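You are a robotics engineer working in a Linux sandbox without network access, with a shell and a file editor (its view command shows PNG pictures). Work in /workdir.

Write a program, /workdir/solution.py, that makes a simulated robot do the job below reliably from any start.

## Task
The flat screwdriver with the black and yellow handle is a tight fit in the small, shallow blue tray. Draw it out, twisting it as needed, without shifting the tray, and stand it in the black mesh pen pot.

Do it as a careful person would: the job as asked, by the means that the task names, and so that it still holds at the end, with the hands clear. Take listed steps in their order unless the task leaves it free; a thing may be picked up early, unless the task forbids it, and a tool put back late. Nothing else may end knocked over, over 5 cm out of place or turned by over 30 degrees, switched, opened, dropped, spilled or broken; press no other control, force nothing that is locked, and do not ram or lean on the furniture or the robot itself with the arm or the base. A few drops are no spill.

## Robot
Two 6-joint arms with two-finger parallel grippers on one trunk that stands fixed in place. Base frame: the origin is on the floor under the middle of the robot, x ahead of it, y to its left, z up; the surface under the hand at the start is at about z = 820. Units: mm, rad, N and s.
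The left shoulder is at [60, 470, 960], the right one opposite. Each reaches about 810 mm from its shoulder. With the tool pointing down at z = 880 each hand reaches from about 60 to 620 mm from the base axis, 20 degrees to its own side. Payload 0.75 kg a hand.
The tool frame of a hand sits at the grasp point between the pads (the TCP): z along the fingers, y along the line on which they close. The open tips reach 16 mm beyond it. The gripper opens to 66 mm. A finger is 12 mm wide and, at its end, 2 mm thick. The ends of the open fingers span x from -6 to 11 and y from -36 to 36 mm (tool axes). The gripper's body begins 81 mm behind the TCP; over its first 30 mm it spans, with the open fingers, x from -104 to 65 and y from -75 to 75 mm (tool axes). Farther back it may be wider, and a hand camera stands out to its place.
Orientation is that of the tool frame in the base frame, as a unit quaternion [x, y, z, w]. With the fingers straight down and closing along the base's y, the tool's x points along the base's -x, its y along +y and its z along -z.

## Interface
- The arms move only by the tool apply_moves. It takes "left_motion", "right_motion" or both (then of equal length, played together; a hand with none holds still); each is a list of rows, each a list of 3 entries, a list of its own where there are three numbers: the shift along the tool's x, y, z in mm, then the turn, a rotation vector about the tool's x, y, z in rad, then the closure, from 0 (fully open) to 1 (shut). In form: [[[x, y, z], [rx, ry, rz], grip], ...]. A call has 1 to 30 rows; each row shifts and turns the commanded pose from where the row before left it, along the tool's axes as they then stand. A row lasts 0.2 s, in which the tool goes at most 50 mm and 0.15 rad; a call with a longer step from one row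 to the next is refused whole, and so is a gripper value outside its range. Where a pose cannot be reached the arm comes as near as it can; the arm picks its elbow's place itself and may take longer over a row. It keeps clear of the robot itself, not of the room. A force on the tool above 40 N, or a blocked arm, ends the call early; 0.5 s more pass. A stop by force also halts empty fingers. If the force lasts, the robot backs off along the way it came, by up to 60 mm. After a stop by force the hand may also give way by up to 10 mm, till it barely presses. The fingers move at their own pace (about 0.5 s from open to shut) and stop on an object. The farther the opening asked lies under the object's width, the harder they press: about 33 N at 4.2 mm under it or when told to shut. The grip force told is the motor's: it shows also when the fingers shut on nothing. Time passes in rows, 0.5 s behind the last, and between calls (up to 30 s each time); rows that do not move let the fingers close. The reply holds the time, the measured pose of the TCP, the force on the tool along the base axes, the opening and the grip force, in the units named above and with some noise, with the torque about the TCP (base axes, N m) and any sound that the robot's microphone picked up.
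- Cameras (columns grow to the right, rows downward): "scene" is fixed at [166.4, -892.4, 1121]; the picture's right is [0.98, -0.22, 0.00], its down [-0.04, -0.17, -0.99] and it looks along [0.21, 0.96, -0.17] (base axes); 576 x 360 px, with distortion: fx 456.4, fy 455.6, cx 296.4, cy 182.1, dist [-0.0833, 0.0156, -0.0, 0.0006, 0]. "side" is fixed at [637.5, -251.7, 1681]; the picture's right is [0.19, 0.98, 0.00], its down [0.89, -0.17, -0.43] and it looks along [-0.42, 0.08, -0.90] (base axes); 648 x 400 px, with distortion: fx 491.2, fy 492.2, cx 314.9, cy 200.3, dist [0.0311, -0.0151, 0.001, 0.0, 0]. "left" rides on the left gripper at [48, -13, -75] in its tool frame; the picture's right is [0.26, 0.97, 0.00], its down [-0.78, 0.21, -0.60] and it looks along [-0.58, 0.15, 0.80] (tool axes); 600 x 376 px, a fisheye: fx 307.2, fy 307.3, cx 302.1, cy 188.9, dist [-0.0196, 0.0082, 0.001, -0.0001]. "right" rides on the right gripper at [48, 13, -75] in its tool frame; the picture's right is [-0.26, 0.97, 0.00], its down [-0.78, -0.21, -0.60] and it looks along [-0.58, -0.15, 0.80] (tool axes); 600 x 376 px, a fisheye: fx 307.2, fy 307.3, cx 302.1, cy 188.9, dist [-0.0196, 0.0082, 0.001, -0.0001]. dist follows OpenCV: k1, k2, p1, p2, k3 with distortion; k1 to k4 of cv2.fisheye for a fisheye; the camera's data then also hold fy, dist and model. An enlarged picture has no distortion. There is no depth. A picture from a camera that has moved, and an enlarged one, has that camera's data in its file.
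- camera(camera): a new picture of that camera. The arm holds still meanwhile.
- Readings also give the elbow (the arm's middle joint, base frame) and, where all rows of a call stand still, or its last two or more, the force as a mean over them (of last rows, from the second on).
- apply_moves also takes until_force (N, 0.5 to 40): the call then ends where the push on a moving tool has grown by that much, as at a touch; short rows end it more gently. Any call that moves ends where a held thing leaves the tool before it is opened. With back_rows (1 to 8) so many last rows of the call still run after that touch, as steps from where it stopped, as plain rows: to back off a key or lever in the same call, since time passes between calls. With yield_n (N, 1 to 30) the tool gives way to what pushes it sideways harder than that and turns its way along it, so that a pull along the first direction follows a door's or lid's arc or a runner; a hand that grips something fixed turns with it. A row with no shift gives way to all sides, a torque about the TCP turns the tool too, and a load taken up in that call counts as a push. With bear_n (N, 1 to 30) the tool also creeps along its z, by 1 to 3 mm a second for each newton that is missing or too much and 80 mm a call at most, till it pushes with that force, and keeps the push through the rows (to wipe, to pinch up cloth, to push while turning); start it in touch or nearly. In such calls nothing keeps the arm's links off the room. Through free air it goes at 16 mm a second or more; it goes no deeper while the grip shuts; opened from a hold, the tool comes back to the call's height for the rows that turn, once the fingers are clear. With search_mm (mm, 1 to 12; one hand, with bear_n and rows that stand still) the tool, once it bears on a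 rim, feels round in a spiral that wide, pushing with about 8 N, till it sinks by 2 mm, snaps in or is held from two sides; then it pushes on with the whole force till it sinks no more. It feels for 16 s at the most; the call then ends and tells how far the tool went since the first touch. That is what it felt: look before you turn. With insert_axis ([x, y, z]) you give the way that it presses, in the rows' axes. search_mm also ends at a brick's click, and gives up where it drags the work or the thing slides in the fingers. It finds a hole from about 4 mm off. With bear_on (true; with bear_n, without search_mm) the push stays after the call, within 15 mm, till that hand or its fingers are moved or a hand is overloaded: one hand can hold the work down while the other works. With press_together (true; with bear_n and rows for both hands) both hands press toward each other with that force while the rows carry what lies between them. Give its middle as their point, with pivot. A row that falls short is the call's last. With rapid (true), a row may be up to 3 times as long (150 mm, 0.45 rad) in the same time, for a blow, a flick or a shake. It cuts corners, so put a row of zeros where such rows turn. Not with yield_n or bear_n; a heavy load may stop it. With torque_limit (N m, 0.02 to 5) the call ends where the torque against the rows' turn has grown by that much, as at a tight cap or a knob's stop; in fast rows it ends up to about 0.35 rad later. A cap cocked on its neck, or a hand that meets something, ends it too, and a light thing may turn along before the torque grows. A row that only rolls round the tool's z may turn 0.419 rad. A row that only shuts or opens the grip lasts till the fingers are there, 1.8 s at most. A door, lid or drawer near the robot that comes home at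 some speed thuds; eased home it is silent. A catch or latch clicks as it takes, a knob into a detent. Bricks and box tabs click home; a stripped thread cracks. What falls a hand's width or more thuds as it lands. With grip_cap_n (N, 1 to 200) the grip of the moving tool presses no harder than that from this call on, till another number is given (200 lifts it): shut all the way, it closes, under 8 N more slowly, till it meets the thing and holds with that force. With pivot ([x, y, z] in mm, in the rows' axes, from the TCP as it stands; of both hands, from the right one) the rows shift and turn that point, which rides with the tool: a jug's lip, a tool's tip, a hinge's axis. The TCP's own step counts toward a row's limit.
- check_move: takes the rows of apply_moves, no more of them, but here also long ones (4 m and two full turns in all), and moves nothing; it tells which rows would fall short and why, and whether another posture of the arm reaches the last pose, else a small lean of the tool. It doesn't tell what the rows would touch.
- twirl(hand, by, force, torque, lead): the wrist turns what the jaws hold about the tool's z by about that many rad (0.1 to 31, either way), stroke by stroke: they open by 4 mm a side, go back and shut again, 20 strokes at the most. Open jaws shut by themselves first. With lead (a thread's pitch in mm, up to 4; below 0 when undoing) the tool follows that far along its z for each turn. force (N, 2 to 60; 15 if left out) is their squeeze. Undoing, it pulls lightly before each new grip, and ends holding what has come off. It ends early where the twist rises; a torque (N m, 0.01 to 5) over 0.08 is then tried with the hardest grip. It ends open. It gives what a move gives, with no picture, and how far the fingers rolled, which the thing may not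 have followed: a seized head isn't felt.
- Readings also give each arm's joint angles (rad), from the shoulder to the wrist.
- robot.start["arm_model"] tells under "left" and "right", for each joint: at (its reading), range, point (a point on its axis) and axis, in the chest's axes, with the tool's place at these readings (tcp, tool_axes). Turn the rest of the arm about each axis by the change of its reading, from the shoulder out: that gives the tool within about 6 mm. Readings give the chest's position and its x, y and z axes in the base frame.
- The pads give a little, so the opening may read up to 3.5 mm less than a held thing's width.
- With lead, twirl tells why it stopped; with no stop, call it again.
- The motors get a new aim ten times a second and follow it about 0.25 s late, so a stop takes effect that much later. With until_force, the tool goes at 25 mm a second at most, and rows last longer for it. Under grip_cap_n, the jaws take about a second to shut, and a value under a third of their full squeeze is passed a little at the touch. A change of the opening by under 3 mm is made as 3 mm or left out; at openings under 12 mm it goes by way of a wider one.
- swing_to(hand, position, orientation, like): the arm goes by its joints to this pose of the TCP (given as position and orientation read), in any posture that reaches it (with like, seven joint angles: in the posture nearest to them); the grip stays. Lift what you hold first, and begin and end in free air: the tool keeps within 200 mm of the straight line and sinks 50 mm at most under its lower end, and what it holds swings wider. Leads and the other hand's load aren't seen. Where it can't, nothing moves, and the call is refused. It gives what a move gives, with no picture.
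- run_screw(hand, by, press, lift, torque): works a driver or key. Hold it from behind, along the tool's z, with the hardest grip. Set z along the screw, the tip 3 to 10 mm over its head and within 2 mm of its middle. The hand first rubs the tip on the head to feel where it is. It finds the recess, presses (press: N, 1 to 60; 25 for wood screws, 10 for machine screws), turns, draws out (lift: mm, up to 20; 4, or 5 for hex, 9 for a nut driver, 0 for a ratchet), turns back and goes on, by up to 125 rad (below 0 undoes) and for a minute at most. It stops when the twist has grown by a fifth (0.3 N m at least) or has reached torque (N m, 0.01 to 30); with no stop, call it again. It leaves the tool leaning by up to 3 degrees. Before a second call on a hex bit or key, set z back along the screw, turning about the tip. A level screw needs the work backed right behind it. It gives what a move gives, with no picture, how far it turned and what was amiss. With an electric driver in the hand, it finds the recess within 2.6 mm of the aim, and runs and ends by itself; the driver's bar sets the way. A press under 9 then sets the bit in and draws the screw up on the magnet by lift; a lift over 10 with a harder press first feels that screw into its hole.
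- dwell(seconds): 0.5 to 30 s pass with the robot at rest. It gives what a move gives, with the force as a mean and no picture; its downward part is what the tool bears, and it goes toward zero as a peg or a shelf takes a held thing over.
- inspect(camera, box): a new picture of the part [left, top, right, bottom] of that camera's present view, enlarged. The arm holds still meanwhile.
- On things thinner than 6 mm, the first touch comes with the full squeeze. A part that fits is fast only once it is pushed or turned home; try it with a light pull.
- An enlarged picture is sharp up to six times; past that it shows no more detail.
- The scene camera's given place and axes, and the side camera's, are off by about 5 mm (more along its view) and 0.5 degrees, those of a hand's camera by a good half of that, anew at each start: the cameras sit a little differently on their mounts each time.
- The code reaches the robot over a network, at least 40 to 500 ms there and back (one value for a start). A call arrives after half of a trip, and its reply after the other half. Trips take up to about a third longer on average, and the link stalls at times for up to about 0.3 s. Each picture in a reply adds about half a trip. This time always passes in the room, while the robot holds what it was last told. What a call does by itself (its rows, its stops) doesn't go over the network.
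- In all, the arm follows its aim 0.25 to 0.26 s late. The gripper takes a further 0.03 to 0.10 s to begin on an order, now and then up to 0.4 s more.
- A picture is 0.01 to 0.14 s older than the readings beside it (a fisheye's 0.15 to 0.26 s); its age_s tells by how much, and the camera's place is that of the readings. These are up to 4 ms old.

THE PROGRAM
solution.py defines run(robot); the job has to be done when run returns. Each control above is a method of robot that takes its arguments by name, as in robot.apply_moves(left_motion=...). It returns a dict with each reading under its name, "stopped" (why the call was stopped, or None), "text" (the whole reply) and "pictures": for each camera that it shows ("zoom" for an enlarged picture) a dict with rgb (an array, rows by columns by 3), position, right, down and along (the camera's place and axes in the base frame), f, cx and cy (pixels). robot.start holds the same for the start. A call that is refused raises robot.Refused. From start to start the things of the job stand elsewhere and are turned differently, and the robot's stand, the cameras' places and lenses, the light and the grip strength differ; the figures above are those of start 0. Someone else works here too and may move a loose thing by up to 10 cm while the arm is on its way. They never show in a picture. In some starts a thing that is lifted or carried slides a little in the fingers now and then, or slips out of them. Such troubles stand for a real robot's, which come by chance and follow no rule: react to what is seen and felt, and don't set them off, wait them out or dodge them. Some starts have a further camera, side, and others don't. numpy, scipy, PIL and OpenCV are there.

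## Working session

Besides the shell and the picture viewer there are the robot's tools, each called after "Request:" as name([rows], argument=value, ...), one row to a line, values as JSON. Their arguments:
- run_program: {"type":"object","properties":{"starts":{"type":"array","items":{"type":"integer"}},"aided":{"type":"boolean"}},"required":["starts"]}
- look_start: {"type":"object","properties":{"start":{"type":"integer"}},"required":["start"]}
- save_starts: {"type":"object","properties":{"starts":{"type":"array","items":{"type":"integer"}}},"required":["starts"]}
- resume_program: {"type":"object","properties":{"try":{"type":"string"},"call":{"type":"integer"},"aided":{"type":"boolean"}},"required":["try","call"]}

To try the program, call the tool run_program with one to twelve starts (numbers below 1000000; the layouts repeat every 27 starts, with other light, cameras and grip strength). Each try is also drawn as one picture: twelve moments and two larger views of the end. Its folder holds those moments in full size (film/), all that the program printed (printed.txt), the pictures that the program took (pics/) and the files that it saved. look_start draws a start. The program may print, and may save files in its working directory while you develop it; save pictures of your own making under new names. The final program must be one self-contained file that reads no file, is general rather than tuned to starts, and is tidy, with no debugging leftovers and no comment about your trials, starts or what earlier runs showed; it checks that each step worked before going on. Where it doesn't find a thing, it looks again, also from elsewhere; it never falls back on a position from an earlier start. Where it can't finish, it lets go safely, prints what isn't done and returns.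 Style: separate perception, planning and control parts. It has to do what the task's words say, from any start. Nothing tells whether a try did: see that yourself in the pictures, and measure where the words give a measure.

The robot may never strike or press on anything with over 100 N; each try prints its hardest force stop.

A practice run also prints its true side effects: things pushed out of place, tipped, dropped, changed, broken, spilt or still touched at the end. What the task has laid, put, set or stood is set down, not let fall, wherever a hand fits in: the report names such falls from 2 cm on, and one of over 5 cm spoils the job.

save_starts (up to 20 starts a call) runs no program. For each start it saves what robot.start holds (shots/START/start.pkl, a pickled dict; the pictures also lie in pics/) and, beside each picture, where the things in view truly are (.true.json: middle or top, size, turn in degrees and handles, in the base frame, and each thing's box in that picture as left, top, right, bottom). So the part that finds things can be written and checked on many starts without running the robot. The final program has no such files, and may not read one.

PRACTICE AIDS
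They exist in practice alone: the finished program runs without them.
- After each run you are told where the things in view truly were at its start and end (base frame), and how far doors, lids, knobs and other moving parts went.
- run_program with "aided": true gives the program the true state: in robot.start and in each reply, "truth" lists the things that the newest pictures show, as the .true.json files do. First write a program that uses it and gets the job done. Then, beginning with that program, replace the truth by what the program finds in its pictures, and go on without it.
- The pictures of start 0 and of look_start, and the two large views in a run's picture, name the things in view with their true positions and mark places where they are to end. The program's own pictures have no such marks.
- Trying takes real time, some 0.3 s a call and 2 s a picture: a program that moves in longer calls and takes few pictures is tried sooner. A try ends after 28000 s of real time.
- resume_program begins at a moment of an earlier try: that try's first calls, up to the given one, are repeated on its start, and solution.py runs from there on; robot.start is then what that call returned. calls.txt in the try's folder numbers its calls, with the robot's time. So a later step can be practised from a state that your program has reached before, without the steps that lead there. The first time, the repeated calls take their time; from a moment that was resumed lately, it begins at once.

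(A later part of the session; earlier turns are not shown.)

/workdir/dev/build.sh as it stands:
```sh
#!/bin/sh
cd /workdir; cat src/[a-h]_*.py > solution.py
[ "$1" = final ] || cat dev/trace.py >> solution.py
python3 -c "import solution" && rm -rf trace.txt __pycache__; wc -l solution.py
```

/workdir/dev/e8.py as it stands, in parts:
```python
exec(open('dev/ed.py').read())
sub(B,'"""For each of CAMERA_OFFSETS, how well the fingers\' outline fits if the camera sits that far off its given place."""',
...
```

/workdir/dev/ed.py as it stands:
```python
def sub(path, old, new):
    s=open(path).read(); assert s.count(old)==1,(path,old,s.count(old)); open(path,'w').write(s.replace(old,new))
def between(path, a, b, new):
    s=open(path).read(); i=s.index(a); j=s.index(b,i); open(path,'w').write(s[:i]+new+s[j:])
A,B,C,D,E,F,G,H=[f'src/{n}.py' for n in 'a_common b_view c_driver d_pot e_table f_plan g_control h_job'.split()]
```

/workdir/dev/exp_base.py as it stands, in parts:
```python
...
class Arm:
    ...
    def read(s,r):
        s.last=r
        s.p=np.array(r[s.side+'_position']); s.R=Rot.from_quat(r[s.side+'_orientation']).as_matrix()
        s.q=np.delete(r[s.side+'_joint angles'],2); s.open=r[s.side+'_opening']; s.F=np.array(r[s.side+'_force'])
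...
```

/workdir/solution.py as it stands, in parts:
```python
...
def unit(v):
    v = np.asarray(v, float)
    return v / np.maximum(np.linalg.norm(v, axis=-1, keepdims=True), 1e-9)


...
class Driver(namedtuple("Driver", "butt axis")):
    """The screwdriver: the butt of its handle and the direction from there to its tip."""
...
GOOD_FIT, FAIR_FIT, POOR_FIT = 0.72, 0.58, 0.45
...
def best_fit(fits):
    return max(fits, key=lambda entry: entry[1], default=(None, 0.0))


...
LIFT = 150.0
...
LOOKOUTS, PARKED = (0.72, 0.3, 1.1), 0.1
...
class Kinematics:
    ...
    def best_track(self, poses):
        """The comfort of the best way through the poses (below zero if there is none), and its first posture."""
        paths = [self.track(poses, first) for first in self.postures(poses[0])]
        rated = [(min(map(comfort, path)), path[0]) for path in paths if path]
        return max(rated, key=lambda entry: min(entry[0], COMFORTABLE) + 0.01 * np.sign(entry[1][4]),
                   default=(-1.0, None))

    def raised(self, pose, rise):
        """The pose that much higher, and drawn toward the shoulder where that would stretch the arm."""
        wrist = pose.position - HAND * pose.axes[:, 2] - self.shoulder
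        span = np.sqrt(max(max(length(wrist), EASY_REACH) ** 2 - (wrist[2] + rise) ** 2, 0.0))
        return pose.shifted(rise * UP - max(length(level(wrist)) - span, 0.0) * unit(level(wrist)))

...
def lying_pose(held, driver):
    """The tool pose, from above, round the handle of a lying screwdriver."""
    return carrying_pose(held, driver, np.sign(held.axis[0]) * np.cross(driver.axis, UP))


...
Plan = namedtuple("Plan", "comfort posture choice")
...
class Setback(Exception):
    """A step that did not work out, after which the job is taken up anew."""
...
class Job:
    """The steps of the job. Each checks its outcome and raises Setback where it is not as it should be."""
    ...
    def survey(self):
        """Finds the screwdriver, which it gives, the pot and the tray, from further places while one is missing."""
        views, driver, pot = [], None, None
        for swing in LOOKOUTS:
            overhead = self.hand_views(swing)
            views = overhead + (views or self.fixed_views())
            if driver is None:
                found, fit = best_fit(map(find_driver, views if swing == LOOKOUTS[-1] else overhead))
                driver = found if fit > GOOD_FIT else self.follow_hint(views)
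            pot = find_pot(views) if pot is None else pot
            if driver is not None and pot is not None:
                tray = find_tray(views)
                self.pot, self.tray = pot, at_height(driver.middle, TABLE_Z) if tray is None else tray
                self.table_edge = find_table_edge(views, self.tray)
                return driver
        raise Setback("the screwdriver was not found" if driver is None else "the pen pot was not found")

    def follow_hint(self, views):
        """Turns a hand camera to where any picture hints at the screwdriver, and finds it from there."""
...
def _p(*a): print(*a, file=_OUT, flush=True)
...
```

```bash
cd /workdir && grep -E "^==|held|reply|!!|touch" runs/023_start147/trace.txt | cut -c1-170
```

```text
== survey []
== pick ['', '']
    reply r open 30.6 grip 31.8 z 887.9 None
    reply r open 30.6 grip 32.7 z 888.3 None
  held s 54.5 [1.9 0.  5.1] [ 0.4 20.5] open 30.6
== draw_out ['right', '']
    reply r open 30.6 grip 33.5 z 914.3 None
    reply r open 30.6 grip 32.7 z 915.0 None
  held s 54.3 [ 2.  -0.1  5.4] [ 0.7 20.4] open 30.6
    reply r open 30.6 grip 33.0 z 1037.3 None
    reply r open 30.6 grip 33.0 z 1037.7 None
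  held s 54.4 [ 1.9 -0.3  5.1] [ 0.5 20.6] open 30.6
== deliver ['right']
== survey_table []
== lay_down ['right', (np.float64(0.17), Driver(butt=array([253.,   0., 836.]), axis=array([0.9, 0.4, 0. ])))]
    reply r open 30.6 grip 33.0 z 990.2 None
== set_down ['right', '']
    reply r open 30.6 grip 33.5 z 990.4 None
  held s 54.3 [ 2.4 -0.2  5.5] [ 0.3 23.8] open 30.6
    reply r open 30.6 grip 33.1 z 903.7 None
    reply r open 30.6 grip 32.8 z 903.3 None
  held s 54.5 [2.5 0.1 5.5] [ 0.3 24.2] open 30.6
    reply r open 30.6 grip 33.0 z 860.6 None
    reply r open 30.6 grip 33.1 z 857.7 None
    reply r open 30.6 grip 32.9 z 853.2 None
    reply r open 30.6 grip 33.1 z 849.5 None
    reply r open 30.6 grip 33.0 z 845.3 None
    reply r open 30.6 grip 32.8 z 844.5 None
    reply r open 30.6 grip 33.1 z 843.7 None
  touch True [0.4 0.4 1.7]
== let_go ['right']
== pick ['', '']
    reply l open 31.7 grip 33.4 z 845.0 None
    reply l open 31.7 grip 33.6 z 845.0 None
  held s 53.3 [2.  0.3 5.5] [ 0.2 20.3] open 31.7
== draw_out ['left', '']
    reply l open 31.7 grip 32.8 z 867.6 None
    reply l open 31.7 grip 32.8 z 868.1 None
  held s 53.2 [2.1 0.  5.7] [ 0.1 20.4] open 31.7
    reply l open 31.7 grip 32.7 z 995.3 None
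    reply l open 31.7 grip 32.7 z 995.8 None
  held s 53.0 [ 2.1 -0.   5.7] [ 0.3 20.1] open 31.7
== deliver ['left']
== stand ['left', (np.float64(0.48), np.float64(0.03223168513578478))]
    reply l open 31.0 grip 33.0 z 1097.3 None
    reply l open 31.0 grip 33.3 z 1136.5 None
== scan_for_pot ['left', '']
    reply l open 31.0 grip 33.0 z 1136.5 None
  held s 54.5 [2.4 0.1 5.8] [ 0.3 21.9] open 31.0
== enter_pot ['left', '']
    reply l open 31.0 grip 32.6 z 1101.3 None
    reply l open 31.0 grip 33.0 z 1101.6 None
  held s 54.1 [2.5 0.3 6.2] [ 0.4 22. ] open 31.0
    reply l open 31.0 grip 33.0 z 1044.8 None
    reply l open 31.0 grip 33.2 z 1044.4 None
  held s 53.8 [2.5 0.1 6.3] [ 0.3 21.8] open 31.0
    reply l open 31.0 grip 32.9 z 1002.5 None
    reply l open 31.0 grip 33.4 z 1002.2 None
  held s 54.1 [ 2.3 -0.1  5.9] [ 0.2 21.6] open 31.0
    reply l open 31.0 grip 32.3 z 1002.3 None
    reply l open 31.0 grip 33.0 z 995.0 None
    reply l open 31.0 grip 32.9 z 990.5 None
    reply l open 31.0 grip 32.5 z 985.7 None
    reply l open 31.0 grip 33.2 z 983.1 None
    reply l open 31.0 grip 32.6 z 979.9 None
    reply l open 31.0 grip 33.7 z 979.7 None
    reply l open 31.0 grip 33.2 z 979.7 None
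  touch True [ 1.   0.4 -2. ]
== confirm []
```

```bash
cd /workdir && cat > dev/faultD.py <<'EOF'

# ---- injected: pretended slides to the fingertips, and a rest on the base plate
_real_tips, _tips_calls = at_fingertips, [0]
def at_fingertips(held):
    _tips_calls[0] += 1
    return _tips_calls[0] in (1, 3, 6) or _real_tips(held)
_real_lay, _laid = Job.lay_down, [0]
def _lay(self, arm, plan):
    _laid[0] += 1
    if _laid[0] > 1: return _real_lay(self, arm, plan)
    place = Driver(np.array([135.0, -20.0, 858.0]), unit([0.87, 0.47, -0.15]))
    pose = lying_pose(arm.held, place)
    c, posture = arm.kinematics.best_track([arm.kinematics.raised(pose, LIFT), pose])
    _p("  INJECT plate", c)
    _real_lay(self, arm, Plan(c, posture, place))
    raise Setback("injected: on the plate")
Job.lay_down = _lay
EOF
dev/build.sh; cat dev/faultD.py >> solution.py; python3 -c "import solution"; rm -rf trace.txt __pycache__
```

```text
1334 solution.py
```

Request:
run_program(starts=[2,12,21,0])

```text
start 2: the program ran to its end; ended at 481 s after 320 calls; force stops 0; side effects: none; picture: runs/024_start2/film.png
truly, at the start (base frame, mm): flat screwdriver middle [543.0, -117.0, 880.0], turned 35.0 degrees; desk pen pot top [562.0, 270.0, 824.0], turned -54.0 degrees; parts tray middle [550.0, -120.0, 845.0], turned 0.0 degrees; pen pot middle [562.0, 270.0, 869.0], turned -54.0 degrees; soap box middle [600.0, -760.0, 850.0], turned 5.0 degrees; tape roll middle [660.0, 20.0, 844.0], turned 0.0 degrees; tea box middle [630.0, -900.0, 855.0], turned -20.0 degrees; film roll middle [640.0, -380.0, 990.0], turned 0.0 degrees; soap box middle [750.0, 400.0, 850.0], turned 80.0 degrees
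truly, at the end (base frame, mm): flat screwdriver middle [590.0, 275.0, 921.0], turned -161.0 degrees; desk pen pot top [560.0, 269.0, 824.0], turned -54.0 degrees; parts tray middle [550.0, -120.0, 845.0], turned 0.0 degrees; film roll middle [640.0, -380.0, 990.0], turned 0.0 degrees
Setback: the screwdriver slid to the fingertips.
Setback: the screwdriver slid to the fingertips.
Setback: injected: on the plate.
Setback: the screwdriver slid to the fingertips.
Done: the screwdriver stands in the pen pot.

start 12: the program ran to its end; ended at 388 s after 307 calls; force stops 0; side effects: none; picture: runs/024_start12/film.png
truly, at the start (base frame, mm): flat screwdriver middle [443.0, -217.0, 880.0], turned 35.0 degrees; desk pen pot top [503.0, 185.0, 824.0], turned -32.0 degrees; parts tray middle [450.0, -220.0, 845.0], turned 0.0 degrees; pen pot middle [503.0, 185.0, 869.0], turned -32.0 degrees; tape roll middle [560.0, -80.0, 844.0], turned 0.0 degrees; film roll middle [540.0, -480.0, 990.0], turned 0.0 degrees; soap box middle [650.0, 300.0, 850.0], turned 80.0 degrees; tea box middle [720.0, 100.0, 855.0], turned 70.0 degrees
truly, at the end (base frame, mm): flat screwdriver middle [533.0, 184.0, 922.0], turned 178.0 degrees; desk pen pot top [502.0, 185.0, 824.0], turned -32.0 degrees; parts tray middle [450.0, -217.0, 845.0], turned -1.0 degrees; film roll middle [540.0, -480.0, 990.0], turned 0.0 degrees; pen pot middle [502.0, 185.0, 869.0], turned -32.0 degrees
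Setback: the screwdriver slid to the fingertips.
Setback: the screwdriver slid to the fingertips.
Setback: injected: on the plate.
Setback: the screwdriver slid to the fingertips.
Done: the screwdriver stands in the pen pot.

start 21: the program ran to its end; ended at 525 s after 328 calls; force stops 0; side effects: none; picture: runs/024_start21/film.png
truly, at the start (base frame, mm): flat screwdriver middle [493.0, -217.0, 880.0], turned 35.0 degrees; desk pen pot top [407.0, 213.0, 824.0], turned -94.0 degrees; parts tray middle [500.0, -220.0, 845.0], turned 0.0 degrees; pen pot middle [407.0, 213.0, 869.0], turned -94.0 degrees; soap box middle [550.0, -860.0, 850.0], turned 5.0 degrees; film roll middle [589.0, -484.0, 990.0], turned 3.0 degrees; tape roll middle [610.0, -80.0, 844.0], turned 0.0 degrees; tea box middle [580.0, -1000.0, 855.0], turned -20.0 degrees; soap box middle [700.0, 300.0, 850.0], turned 80.0 degrees
truly, at the end (base frame, mm): flat screwdriver middle [436.0, 212.0, 922.0], turned -170.0 degrees; desk pen pot top [405.0, 213.0, 824.0], turned -94.0 degrees; parts tray middle [500.0, -219.0, 845.0], turned 0.0 degrees; pen pot middle [405.0, 213.0, 869.0], turned -94.0 degrees; film roll middle [589.0, -484.0, 990.0], turned 3.0 degrees
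Setback: the screwdriver slid to the fingertips.
Setback: the screwdriver slid to the fingertips.
Setback: injected: on the plate.
Setback: the screwdriver slid to the fingertips.
Setback: the screwdriver was not found.
Done: the screwdriver stands in the pen pot.

start 0: the program ran to its end; ended at 276 s after 179 calls; force stops 0; side effects: none; picture: runs/024_start0/film.png
truly, at the start (base frame, mm): flat screwdriver middle [443.0, -217.0, 880.0], turned 35.0 degrees; desk pen pot top [380.0, -60.0, 824.0], turned 89.0 degrees; parts tray middle [450.0, -220.0, 845.0], turned 0.0 degrees; pen pot middle [380.0, -60.0, 869.0], turned 89.0 degrees; film roll middle [540.0, -480.0, 990.0], turned 0.0 degrees; tape roll middle [560.0, -80.0, 844.0], turned 0.0 degrees
truly, at the end (base frame, mm): flat screwdriver middle [408.0, -61.0, 922.0], turned 166.0 degrees; desk pen pot top [378.0, -60.0, 824.0], turned 90.0 degrees; parts tray middle [450.0, -223.0, 845.0], turned -1.0 degrees; film roll middle [540.0, -480.0, 990.0], turned 0.0 degrees; pen pot middle [378.0, -60.0, 869.0], turned 90.0 degrees
Setback: the screwdriver slid to the fingertips.
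Setback: the screwdriver slid to the fingertips.
Done: the screwdriver stands in the pen pot.
```

```bash
cd /workdir; for s in 21 2 12; do echo "--- $s"; sed -n '/INJECT/,$p' runs/024_start$s/trace.txt | grep -E "^==|find_driver|!!|touch|INJECT|held" | cut -c1-150 | head -70; done
```

```text
--- 21
  INJECT plate 0.2781818840728363
== lay_down ['right', (np.float64(0.28), Driver(butt=array([135., -20., 858.]), axis=array([ 0.9,  0.5, -0.1])))]
== set_down ['right', '']
  held s 51.5 [1.1 0.4 3. ] [ 0.2 20.2] open 31.4
  held s 51.3 [1.4 0.2 3.6] [ 0.2 20.5] open 31.4
  touch True [ 0.6  0.3 -1.1]
== let_go ['right']
!! deliver injected: on the plate
== recover []
== survey []
  find_driver None 0.0
  find_driver None 0.0
== follow_hint ['']
  find_driver None 0.0
  find_driver None 0.0
  find_driver (array([141.1,   6.2, 836.5]), array([25.6, -8.8])) 0.42
  find_driver (array([166.4,   8.8, 846.1]), array([25.8, -5.6])) 0.56
  find_driver (array([184.7,  14.8, 851.7]), array([28.5, -5.4])) 0.66
== pick ['', '']
  held s 52.2 [1.4 0.6 3.8] [ 0.4 20.2] open 31.9
== draw_out ['left', '']
  held s 51.9 [1.3 0.5 3.5] [ 0.3 20.4] open 31.9
== set_down ['left', '']
  held s 52.2 [1.3 0.3 3.5] [ 0.3 20.5] open 31.9
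  touch True [-0.6 -0.5 -1.2]
== let_go ['left']
!! draw_out the screwdriver slid to the fingertips
!! pick the screwdriver slid to the fingertips
== recover []
== survey []
  find_driver (array([168.5,  -1.3, 838. ]), array([ 32.8, -15.6])) 0.65
  find_driver None 0.0
== follow_hint ['']
  find_driver (array([168.5,  -1.3, 838. ]), array([ 32.8, -15.6])) 0.65
  find_driver None 0.0
  find_driver (array([142.4,   3.2, 836.6]), array([27. , -8.2])) 0.42
  find_driver (array([166.5,   6.5, 845.3]), array([26.7, -5.1])) 0.55
  find_driver (array([184.7,  17.8, 814.5]), array([30.4, -3. ])) 0.37
  find_driver (array([191.2,   1.6, 840.5]), array([42.5,  2.5])) 0.57
  find_driver None 0.0
  find_driver (array([183.6,  20.3, 838.5]), array([35.6, -3.1])) 0.66
== follow_hint ['']
  find_driver None 0.0
  find_driver (array([183.6,  20.3, 838.5]), array([35.6, -3.1])) 0.66
  find_driver (array([168.5,  -1.3, 838. ]), array([ 32.8, -15.6])) 0.65
  find_driver None 0.0
  find_driver (array([142.4,   3.2, 836.6]), array([27. , -8.2])) 0.42
  find_driver (array([166.5,   6.5, 845.3]), array([26.7, -5.1])) 0.55
  find_driver (array([192.2,   2.9, 842.6]), array([45. ,  4.5])) 0.44
  find_driver (array([184.9,  18. , 814. ]), array([30.6, -2.9])) 0.46
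  find_driver (array([185.1,  17.6, 814.7]), array([30.3, -3.2])) 0.47
  find_driver (array([193. ,   0.8, 840.3]), array([46.1,  4.9])) 0.42
  find_driver None 0.0
  find_driver (array([183.6,  20.3, 838.5]), array([35.6, -3.1])) 0.66
  find_driver (array([168.5,  -1.3, 838. ]), array([ 32.8, -15.6])) 0.65
  find_driver None 0.0
  find_driver (array([142.4,   3.2, 836.6]), array([27. , -8.2])) 0.42
  find_driver (array([166.5,   6.5, 845.3]), array([26.7, -5.1])) 0.55
== follow_hint ['']
  find_driver (array([185.1,  17.6, 814.7]), array([30.3, -3.2])) 0.47
  find_driver (array([193. ,   0.8, 840.3]), array([46.1,  4.9])) 0.42
  find_driver None 0.0
  find_driver (array([183.6,  20.3, 838.5]), array([35.6, -3.1])) 0.66
  find_driver (array([168.5,  -1.3, 838. ]), array([ 32.8, -15.6])) 0.65
  find_driver None 0.0
  find_driver (array([142.4,   3.2, 836.6]), array([27. , -8.2])) 0.42
  find_driver (array([166.5,   6.5, 845.3]), array([26.7, -5.1])) 0.55
  find_driver (array([193. ,   0.4, 839.5]), array([45.5,  4.4])) 0.43
  find_driver (array([184.7,  17.7, 815. ]), array([31.2, -3. ])) 0.49
!! survey the screwdriver was not found
--- 2
  INJECT plate 0.2744385709694921
== lay_down ['right', (np.float64(0.27), Driver(butt=array([135., -20., 858.]), axis=array([ 0.9,  0.5, -0.1])))]
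== set_down ['right', '']
  held s 54.6 [ 2.9 -0.1  7.3] [-0.6 21.4] open 30.6
  held s 54.7 [ 2.9 -0.   7.4] [-0.8 21.6] open 30.6
  touch True [ 0.3 -0.6 -3.3]
== let_go ['right']
!! deliver injected: on the plate
== recover []
== survey []
  find_driver (array([165.1,   3.7, 838.2]), array([ 31.4, -15.7])) 0.48
  find_driver None 0.0
== follow_hint ['']
  find_driver (array([165.1,   3.7, 838.2]), array([ 31.4, -15.7])) 0.48
  find_driver None 0.0
  find_driver (array([178.8,   8.8, 841.3]), array([30.9, -7.6])) 0.8
  find_driver (array([172.9,   9.5, 849.5]), array([26.9, -7.4])) 0.7
  find_driver (array([204.1,  28.6, 844.7]), array([30.6, -3.7])) 0.74
== pick ['', '']
  held s 56.7 [ 1.9 -0.3  5.2] [-0.2 20. ] open 30.9
== draw_out ['left', '']
  held s 56.8 [ 2.  -0.3  5.4] [-0.2 20.1] open 30.9
== set_down ['left', '']
  held s 56.9 [ 1.9 -0.3  5.2] [-0.1 20.3] open 30.9
  touch True [-1.8 -0.5 -2. ]
== let_go ['left']
!! draw_out the screwdriver slid to the fingertips
!! pick the screwdriver slid to the fingertips
== recover []
== survey []
  find_driver None 0.0
  find_driver None 0.0
== follow_hint ['']
  find_driver None 0.0
  find_driver None 0.0
  find_driver (array([178.8,   7.7, 840.1]), array([31.4, -7.4])) 0.81
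  find_driver (array([171.9,   9.3, 849.5]), array([27.1, -7.5])) 0.71
  find_driver (array([203.9,  28.3, 844.1]), array([29.8, -4.1])) 0.71
== pick ['', '']
  held s 53.2 [ 1.1 -0.2  3.1] [ 0.1 20.1] open 30.9
== draw_out ['left', '']
  held s 53.1 [ 1.1 -0.1  3. ] [ 0.3 20.3] open 30.9
  held s 53.6 [ 1.2 -0.5  3.1] [ 0.1 21.5] open 30.6
== deliver ['left']
== stand ['left', (np.float64(0.38), np.float64(0.13428400871817842))]
== scan_for_pot ['left', '']
  held s 69.6 [ 1.8 -2.   3. ] [ 2.2 32.6] open 29.6
== enter_pot ['left', '']
  held s 64.5 [ 3.  -0.9  5.2] [ 0.2 30.3] open 29.6
  held s 63.4 [ 3.1 -0.7  5.4] [-0.1 29.8] open 29.6
  held s 64.1 [ 2.9 -0.7  5.1] [ 0.  29.9] open 29.6
  touch True [2.  0.2 0.5]
== confirm []
--- 12
  INJECT plate 0.28283366249033737
== lay_down ['right', (np.float64(0.28), Driver(butt=array([135., -20., 858.]), axis=array([ 0.9,  0.5, -0.1])))]
== set_down ['right', '']
  held s 52.1 [ 1.1 -0.   2.9] [-0.7 20.2] open 31.3
  held s 52.7 [ 1.  -0.1  2.7] [-0.9 20.5] open 31.3
  touch True [-0.1 -0.2 -0.8]
== let_go ['right']
!! deliver injected: on the plate
== recover []
== survey []
  find_driver None 0.0
  find_driver (array([160.2,  -9.9, 830.4]), array([ 37.5, -15.4])) 0.47
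== follow_hint ['']
  find_driver None 0.0
  find_driver (array([160.2,  -9.9, 830.4]), array([ 37.5, -15.4])) 0.47
  find_driver (array([188.4, -41. , 835.6]), array([30. , -9.4])) 0.63
  find_driver (array([184.1,   1. , 837.9]), array([30.6, -8.9])) 0.68
  find_driver (array([175.5,   4.2, 832.7]), array([48.2, -0.4])) 0.54
  find_driver None 0.0
  find_driver (array([192.3,  27.4, 849.9]), array([29.7, -7.7])) 0.8
  find_driver None 0.0
== pick ['', '']
  held s 53.8 [ 1.3 -0.4  3.6] [ 0.4 19.7] open 30.8
== draw_out ['left', '']
  held s 53.6 [ 1.2 -0.6  3.5] [ 0.4 19.5] open 30.8
== set_down ['left', '']
  held s 54.0 [ 1.3 -0.5  3.6] [ 0.5 19.6] open 30.8
  touch True [ 1.9 -0.1 -0.2]
== let_go ['left']
!! draw_out the screwdriver slid to the fingertips
!! pick the screwdriver slid to the fingertips
== recover []
== survey []
  find_driver None 0.0
  find_driver (array([159.9, -16.9, 834.2]), array([-137.3,    9.7])) 0.42
== follow_hint ['']
  find_driver None 0.0
  find_driver (array([159.9, -16.9, 834.2]), array([-137.3,    9.7])) 0.42
  find_driver (array([191.2, -40.7, 835.3]), array([30. , -9.2])) 0.63
  find_driver (array([186.7,   1. , 837.5]), array([30.5, -9.4])) 0.67
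  find_driver None 0.0
  find_driver (array([191.9,  46.8, 818.1]), array([31.5, -2.4])) 0.54
  find_driver (array([194.9,  25.4, 850.7]), array([30.5, -7.7])) 0.79
  find_driver (array([170.8, -29.2, 844.5]), array([38.4, -7.1])) 0.7
== pick ['', '']
  held s 52.6 [ 1.2 -0.6  3.4] [-0.1 19.6] open 31.3
== draw_out ['left', '']
  held s 52.6 [ 1.2 -0.6  3.4] [-0.1 19.7] open 31.3
  held s 52.4 [ 1.3 -0.5  3.6] [-0.2 19.4] open 31.3
== deliver ['left']
== stand ['left', (np.float64(0.48), np.float64(0.047161356171982804))]
== scan_for_pot ['left', '']
  held s 53.3 [ 1.4 -0.2  4. ] [ 0.  19.7] open 31.3
== enter_pot ['left', '']
  held s 52.8 [ 1.4 -0.5  3.9] [ 0.  19.7] open 31.3
  held s 52.7 [ 1.3 -0.6  3.6] [ 0.1 19.7] open 31.3
  held s 53.3 [ 1.4 -0.4  3.8] [ 0.1 19.6] open 31.3
  touch True [ 0.8  0.1 -1.6]
== confirm []
```

```bash
cd /workdir && python3 - <<'EOF'
exec(open('dev/ed.py').read())
sub(H,'''                found, fit = best_fit(map(find_driver, views if swing == LOOKOUTS[-1] else overhead))
                driver = found if fit > GOOD_FIT else self.follow_hint(views)
''','''                searched, needed = (views, FAIR_FIT) if swing == LOOKOUTS[-1] else (overhead, GOOD_FIT)
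                found, fit = best_fit(map(find_driver, searched))
                driver = found if fit > needed else self.follow_hint(views)
''')
EOF
dev/build.sh final; awk 'length>120' solution.py; md5sum solution.py; python3 -m pyflakes solution.py 2>&1 | head; grep -n -i -E "start [0-9]|trial|debug|TODO|open\(|pickle|truth" solution.py; cp solution.py dev/final_v4.py
python3 -c "
for n in range(200,240): print(n,n%27,'relay' if n%27 in (2,3,5,8,11,12,13,14,17,18,20,21,22) else 'direct',end=' | ')"
```

```text
1296 solution.py
430515f7eb9adfd199de5081ea73f70b  solution.py
python3.13: No module named pyflakes
200 11 relay | 201 12 relay | 202 13 relay | 203 14 relay | 204 15 direct | 205 16 direct | 206 17 relay | 207 18 relay | 208 19 direct | 209 20 relay | 210 21 relay | 211 22 relay | 212 23 direct | 213 24 direct | 214 25 direct | 215 26 direct | 216 0 direct | 217 1 direct | 218 2 relay | 219 3 relay | 220 4 direct | 221 5 relay | 222 6 direct | 223 7 direct | 224 8 relay | 225 9 direct | 226 10 direct | 227 11 relay | 228 12 relay | 229 13 relay | 230 14 relay | 231 15 direct | 232 16 direct | 233 17 relay | 234 18 relay | 235 19 direct | 236 20 relay | 237 21 relay | 238 22 relay | 239 23 direct | 
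```

Request:
run_program(starts=[200,201,202,203,204,205,206,207,208,209,210,211])

```text
start 200: the simulator could not run this start; take another

start 201: the program ran to its end; ended at 247 s after 164 calls; force stops 0; side effects: none; picture: runs/025_start201/film.png
truly, at the start (base frame, mm): flat screwdriver middle [443.0, -217.0, 880.0], turned 35.0 degrees; desk pen pot top [503.0, 185.0, 824.0], turned -32.0 degrees; parts tray middle [450.0, -220.0, 845.0], turned 0.0 degrees; pen pot middle [503.0, 185.0, 869.0], turned -32.0 degrees; tape roll middle [560.0, -80.0, 844.0], turned 0.0 degrees; film roll middle [540.0, -480.0, 990.0], turned 0.0 degrees; soap box middle [650.0, 300.0, 850.0], turned 80.0 degrees; tea box middle [720.0, 100.0, 855.0], turned 70.0 degrees
truly, at the end (base frame, mm): flat screwdriver middle [531.0, 182.0, 922.0], turned 163.0 degrees; desk pen pot top [501.0, 185.0, 824.0], turned -32.0 degrees; parts tray middle [450.0, -220.0, 845.0], turned 0.0 degrees; film roll middle [540.0, -480.0, 990.0], turned 0.0 degrees; pen pot middle [501.0, 185.0, 869.0], turned -32.0 degrees
Setback: the screwdriver does not lie as it did.
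Done: the screwdriver stands in the pen pot.

start 202: the program ran to its end; ended at 185 s after 128 calls; force stops 0; side effects: none; picture: runs/025_start202/film.png
truly, at the start (base frame, mm): flat screwdriver middle [443.0, -217.0, 880.0], turned 35.0 degrees; desk pen pot top [465.0, 112.0, 824.0], turned -103.0 degrees; parts tray middle [450.0, -220.0, 845.0], turned 0.0 degrees; pen pot middle [465.0, 112.0, 869.0], turned -103.0 degrees; tape roll middle [560.0, -80.0, 844.0], turned 0.0 degrees; film roll middle [540.0, -480.0, 990.0], turned 0.0 degrees; tea box middle [720.0, 100.0, 855.0], turned 70.0 degrees; soap box middle [650.0, 300.0, 850.0], turned 80.0 degrees
truly, at the end (base frame, mm): flat screwdriver middle [493.0, 115.0, 922.0], turned -177.0 degrees; desk pen pot top [464.0, 112.0, 824.0], turned -103.0 degrees; parts tray middle [450.0, -220.0, 845.0], turned 0.0 degrees; film roll middle [540.0, -480.0, 990.0], turned 0.0 degrees; pen pot middle [464.0, 112.0, 869.0], turned -103.0 degrees
Done: the screwdriver stands in the pen pot.

start 203: the program ran to its end; ended at 210 s after 118 calls; force stops 0; side effects: none; picture: runs/025_start203/film.png
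truly, at the start (base frame, mm): flat screwdriver middle [443.0, -167.0, 880.0], turned 35.0 degrees; desk pen pot top [526.0, 134.0, 824.0], turned 120.0 degrees; parts tray middle [450.0, -170.0, 845.0], turned 0.0 degrees; pen pot middle [526.0, 134.0, 869.0], turned 120.0 degrees; soap box middle [500.0, -810.0, 850.0], turned 5.0 degrees; tape roll middle [560.0, -30.0, 844.0], turned 0.0 degrees; tea box middle [530.0, -950.0, 855.0], turned -20.0 degrees; film roll middle [540.0, -430.0, 990.0], turned 0.0 degrees; tea box middle [720.0, 150.0, 855.0], turned 70.0 degrees; soap box middle [650.0, 350.0, 850.0], turned 80.0 degrees
truly, at the end (base frame, mm): flat screwdriver middle [556.0, 132.0, 922.0], turned 169.0 degrees; desk pen pot top [525.0, 134.0, 824.0], turned 120.0 degrees; parts tray middle [449.0, -170.0, 845.0], turned 0.0 degrees; film roll middle [540.0, -430.0, 990.0], turned 0.0 degrees
Done: the screwdriver stands in the pen pot.

start 204: the program ran to its end; ended at 89 s after 66 calls; force stops 0; side effects: none; picture: runs/025_start204/film.png
truly, at the start (base frame, mm): flat screwdriver middle [493.0, -167.0, 880.0], turned 35.0 degrees; desk pen pot top [425.0, -11.0, 824.0], turned -39.0 degrees; parts tray middle [500.0, -170.0, 845.0], turned 0.0 degrees; pen pot middle [425.0, -11.0, 869.0], turned -39.0 degrees; film roll middle [590.0, -430.0, 990.0], turned 0.0 degrees; tape roll middle [610.0, -30.0, 844.0], turned 0.0 degrees
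truly, at the end (base frame, mm): flat screwdriver middle [453.0, -3.0, 922.0], turned -175.0 degrees; desk pen pot top [424.0, -11.0, 824.0], turned -40.0 degrees; parts tray middle [500.0, -170.0, 845.0], turned 0.0 degrees; film roll middle [590.0, -430.0, 990.0], turned 0.0 degrees
Done: the screwdriver stands in the pen pot.

start 205: the program ran to its end; ended at 98 s after 69 calls; force stops 0; side effects: none; picture: runs/025_start205/film.png
truly, at the start (base frame, mm): flat screwdriver middle [443.0, -167.0, 880.0], turned 35.0 degrees; desk pen pot top [275.0, 107.0, 824.0], turned -42.0 degrees; parts tray middle [450.0, -170.0, 845.0], turned 0.0 degrees; pen pot middle [275.0, 107.0, 869.0], turned -42.0 degrees; tape roll middle [560.0, -30.0, 844.0], turned 0.0 degrees; soap box middle [650.0, 350.0, 850.0], turned 80.0 degrees; tea box middle [720.0, 150.0, 855.0], turned 70.0 degrees; film roll middle [540.0, -430.0, 990.0], turned 0.0 degrees
truly, at the end (base frame, mm): flat screwdriver middle [294.0, 129.0, 922.0], turned -138.0 degrees; desk pen pot top [274.0, 106.0, 824.0], turned -41.0 degrees; parts tray middle [450.0, -170.0, 845.0], turned 0.0 degrees; film roll middle [540.0, -430.0, 990.0], turned 0.0 degrees; pen pot middle [274.0, 106.0, 869.0], turned -41.0 degrees
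Done: the screwdriver stands in the pen pot.

start 206: the program ran to its end; ended at 168 s after 122 calls; force stops 0; side effects: none; picture: runs/025_start206/film.png
truly, at the start (base frame, mm): flat screwdriver middle [543.0, -167.0, 880.0], turned 35.0 degrees; desk pen pot top [542.0, 60.0, 824.0], turned -87.0 degrees; parts tray middle [550.0, -170.0, 845.0], turned 0.0 degrees; pen pot middle [542.0, 60.0, 869.0], turned -87.0 degrees; film roll middle [640.0, -430.0, 990.0], turned 0.0 degrees; tape roll middle [660.0, -30.0, 844.0], turned 0.0 degrees
truly, at the end (base frame, mm): flat screwdriver middle [571.0, 58.0, 921.0], turned 167.0 degrees; desk pen pot top [540.0, 60.0, 824.0], turned -87.0 degrees; parts tray middle [550.0, -171.0, 845.0], turned 0.0 degrees
Done: the screwdriver stands in the pen pot.

start 207: the program ran to its end; ended at 194 s after 132 calls; force stops 0; side effects: none; picture: runs/025_start207/film.png
truly, at the start (base frame, mm): flat screwdriver middle [493.0, -67.0, 880.0], turned 35.0 degrees; desk pen pot top [607.0, 215.0, 824.0], turned 15.0 degrees; parts tray middle [500.0, -70.0, 845.0], turned 0.0 degrees; film roll middle [590.0, -330.0, 990.0], turned 0.0 degrees; pen pot middle [607.0, 215.0, 869.0], turned 15.0 degrees; tape roll middle [610.0, 70.0, 844.0], turned 0.0 degrees
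truly, at the end (base frame, mm): flat screwdriver middle [635.0, 224.0, 922.0], turned -167.0 degrees; desk pen pot top [605.0, 215.0, 824.0], turned 15.0 degrees; parts tray middle [500.0, -70.0, 845.0], turned 0.0 degrees; film roll middle [590.0, -330.0, 990.0], turned 0.0 degrees
Done: the screwdriver stands in the pen pot.

start 208: the program ran to its end; ended at 92 s after 69 calls; force stops 0; side effects: none; picture: runs/025_start208/film.png
truly, at the start (base frame, mm): flat screwdriver middle [543.0, -217.0, 880.0], turned 35.0 degrees; desk pen pot top [484.0, 43.0, 824.0], turned -159.0 degrees; parts tray middle [550.0, -220.0, 845.0], turned 0.0 degrees; pen pot middle [484.0, 43.0, 869.0], turned -159.0 degrees; tape roll middle [660.0, -80.0, 844.0], turned 0.0 degrees
truly, at the end (base frame, mm): flat screwdriver middle [503.0, 66.0, 921.0], turned -143.0 degrees; desk pen pot top [483.0, 43.0, 824.0], turned -159.0 degrees; parts tray middle [549.0, -219.0, 845.0], turned 0.0 degrees
Done: the screwdriver stands in the pen pot.

start 209: the program ran to its end; ended at 234 s after 161 calls; force stops 0; side effects: none; picture: runs/025_start209/film.png
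truly, at the start (base frame, mm): flat screwdriver middle [543.0, -167.0, 880.0], turned 35.0 degrees; desk pen pot top [468.0, 170.0, 824.0], turned -111.0 degrees; parts tray middle [550.0, -170.0, 845.0], turned 0.0 degrees; pen pot middle [468.0, 170.0, 869.0], turned -111.0 degrees; soap box middle [600.0, -810.0, 850.0], turned 5.0 degrees; tea box middle [630.0, -950.0, 855.0], turned -20.0 degrees; film roll middle [637.0, -431.0, 990.0], turned 3.0 degrees; tape roll middle [660.0, -30.0, 844.0], turned 0.0 degrees
truly, at the end (base frame, mm): flat screwdriver middle [495.0, 172.0, 922.0], turned 172.0 degrees; desk pen pot top [465.0, 171.0, 824.0], turned -111.0 degrees; parts tray middle [550.0, -170.0, 845.0], turned 0.0 degrees; pen pot middle [465.0, 171.0, 869.0], turned -111.0 degrees; film roll middle [637.0, -431.0, 990.0], turned 3.0 degrees
Setback: the screwdriver does not lie as it did.
Done: the screwdriver stands in the pen pot.

start 210: the program ran to its end; ended at 231 s after 166 calls; force stops 0; side effects: none; picture: runs/025_start210/film.png
truly, at the start (base frame, mm): flat screwdriver middle [493.0, -217.0, 880.0], turned 35.0 degrees; desk pen pot top [407.0, 213.0, 824.0], turned -94.0 degrees; parts tray middle [500.0, -220.0, 845.0], turned 0.0 degrees; pen pot middle [407.0, 213.0, 869.0], turned -94.0 degrees; soap box middle [550.0, -860.0, 850.0], turned 5.0 degrees; film roll middle [590.0, -480.0, 990.0], turned 0.0 degrees; tape roll middle [610.0, -80.0, 844.0], turned 0.0 degrees; tea box middle [580.0, -1000.0, 855.0], turned -20.0 degrees
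truly, at the end (base frame, mm): flat screwdriver middle [435.0, 215.0, 921.0], turned -170.0 degrees; desk pen pot top [405.0, 213.0, 824.0], turned -94.0 degrees; parts tray middle [500.0, -220.0, 845.0], turned 0.0 degrees; pen pot middle [405.0, 213.0, 869.0], turned -94.0 degrees; film roll middle [590.0, -480.0, 990.0], turned 0.0 degrees
Setback: the screwdriver slipped out of the left hand.
Done: the screwdriver stands in the pen pot.

start 211: the program ran to its end; ended at 213 s after 154 calls; force stops 0; side effects: none; picture: runs/025_start211/film.png
truly, at the start (base frame, mm): flat screwdriver middle [493.0, -217.0, 880.0], turned 35.0 degrees; desk pen pot top [520.0, 191.0, 824.0], turned -162.0 degrees; parts tray middle [500.0, -220.0, 845.0], turned 0.0 degrees; pen pot middle [520.0, 191.0, 869.0], turned -162.0 degrees; soap box middle [550.0, -860.0, 850.0], turned 5.0 degrees; film roll middle [589.0, -480.0, 990.0], turned 0.0 degrees; tape roll middle [610.0, -80.0, 844.0], turned 0.0 degrees; tea box middle [580.0, -1000.0, 855.0], turned -20.0 degrees; soap box middle [700.0, 300.0, 850.0], turned 80.0 degrees
truly, at the end (base frame, mm): flat screwdriver middle [554.0, 188.0, 918.0], turned 164.0 degrees; desk pen pot top [518.0, 192.0, 824.0], turned -163.0 degrees; parts tray middle [500.0, -220.0, 845.0], turned 0.0 degrees; film roll middle [589.0, -480.0, 990.0], turned 0.0 degrees; pen pot middle [518.0, 192.0, 869.0], turned -163.0 degrees
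Setback: the screwdriver does not lie as it did.
Done: the screwdriver stands in the pen pot.
```

```bash
cd /workdir; md5sum solution.py runs/025_start201/solution.py; python3 - <<'EOF'
import cv2,numpy as np
tiles=[]
for n in range(201,212):
    im=cv2.imread(f'runs/025_start{n}/film.png'); h,w=im.shape[:2]
    t=cv2.resize(im[h-400:,:640],(560,350)); cv2.putText(t,str(n),(5,25),0,0.9,(0,255,0),2); tiles.append(t)
tiles.append(np.zeros_like(tiles[0]))
cv2.imwrite('/tmp/ends.png',np.vstack([np.hstack(tiles[i:i+3]) for i in range(0,12,3)]))
EOF
for s in 201 209 211 210; do echo $s; ls runs/025_start$s/pics/*.png | xargs -n1 basename | sed 's/.png//' | tr '\n' ' '; echo; done
```

```text
430515f7eb9adfd199de5081ea73f70b  solution.py
430515f7eb9adfd199de5081ea73f70b  runs/025_start201/solution.py
201
000_left 000_right 000_scene 000_side 003_right 008_left 009_scene 010_side 017_right 020_right 024_right 032_right 041_right 044_right 048_right 052_right 055_left 056_scene 057_side 063_right 066_right 089_left 092_left 096_left 099_left 103_left 108_right 114_left 115_scene 116_side 119_right 126_left 130_left 134_left 139_left 142_left 146_left 149_left 152_left 156_left 161_left 164_left 167_left 171_left 187_right 192_left 193_scene 194_side 
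209
000_left 000_right 000_scene 000_side 005_right 010_left 011_scene 012_side 019_right 022_right 030_right 035_right 043_right 047_right 050_right 054_right 058_left 059_scene 060_side 065_right 069_right 090_left 093_left 097_left 102_right 108_left 109_scene 110_side 113_right 119_left 123_left 126_left 129_left 137_left 142_left 145_left 150_left 153_left 158_left 161_left 165_left 168_left 184_right 188_left 189_scene 190_side 
211
000_left 000_right 000_scene 000_side 005_right 010_left 011_scene 012_side 019_right 022_right 026_right 034_right 037_right 041_right 045_right 049_left 050_scene 051_side 056_right 060_right 085_left 088_left 092_left 095_left 100_right 106_left 107_scene 108_side 111_left 117_left 121_left 125_left 129_left 132_left 135_left 139_left 142_left 147_left 151_left 155_left 158_left 175_right 179_left 180_scene 181_side 
210
000_left 000_right 000_scene 000_side 005_right 010_left 011_scene 012_side 019_right 022_right 026_right 030_right 039_right 042_right 046_right 049_right 053_left 054_scene 055_side 060_right 064_right 085_left 088_left 092_left 095_left 099_left 103_left 107_left 115_right 121_left 122_scene 123_side 129_left 133_left 136_left 139_left 147_left 150_left 155_left 158_left 163_left 166_left 169_left 174_left 188_right 193_left 194_scene 195_side 
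```

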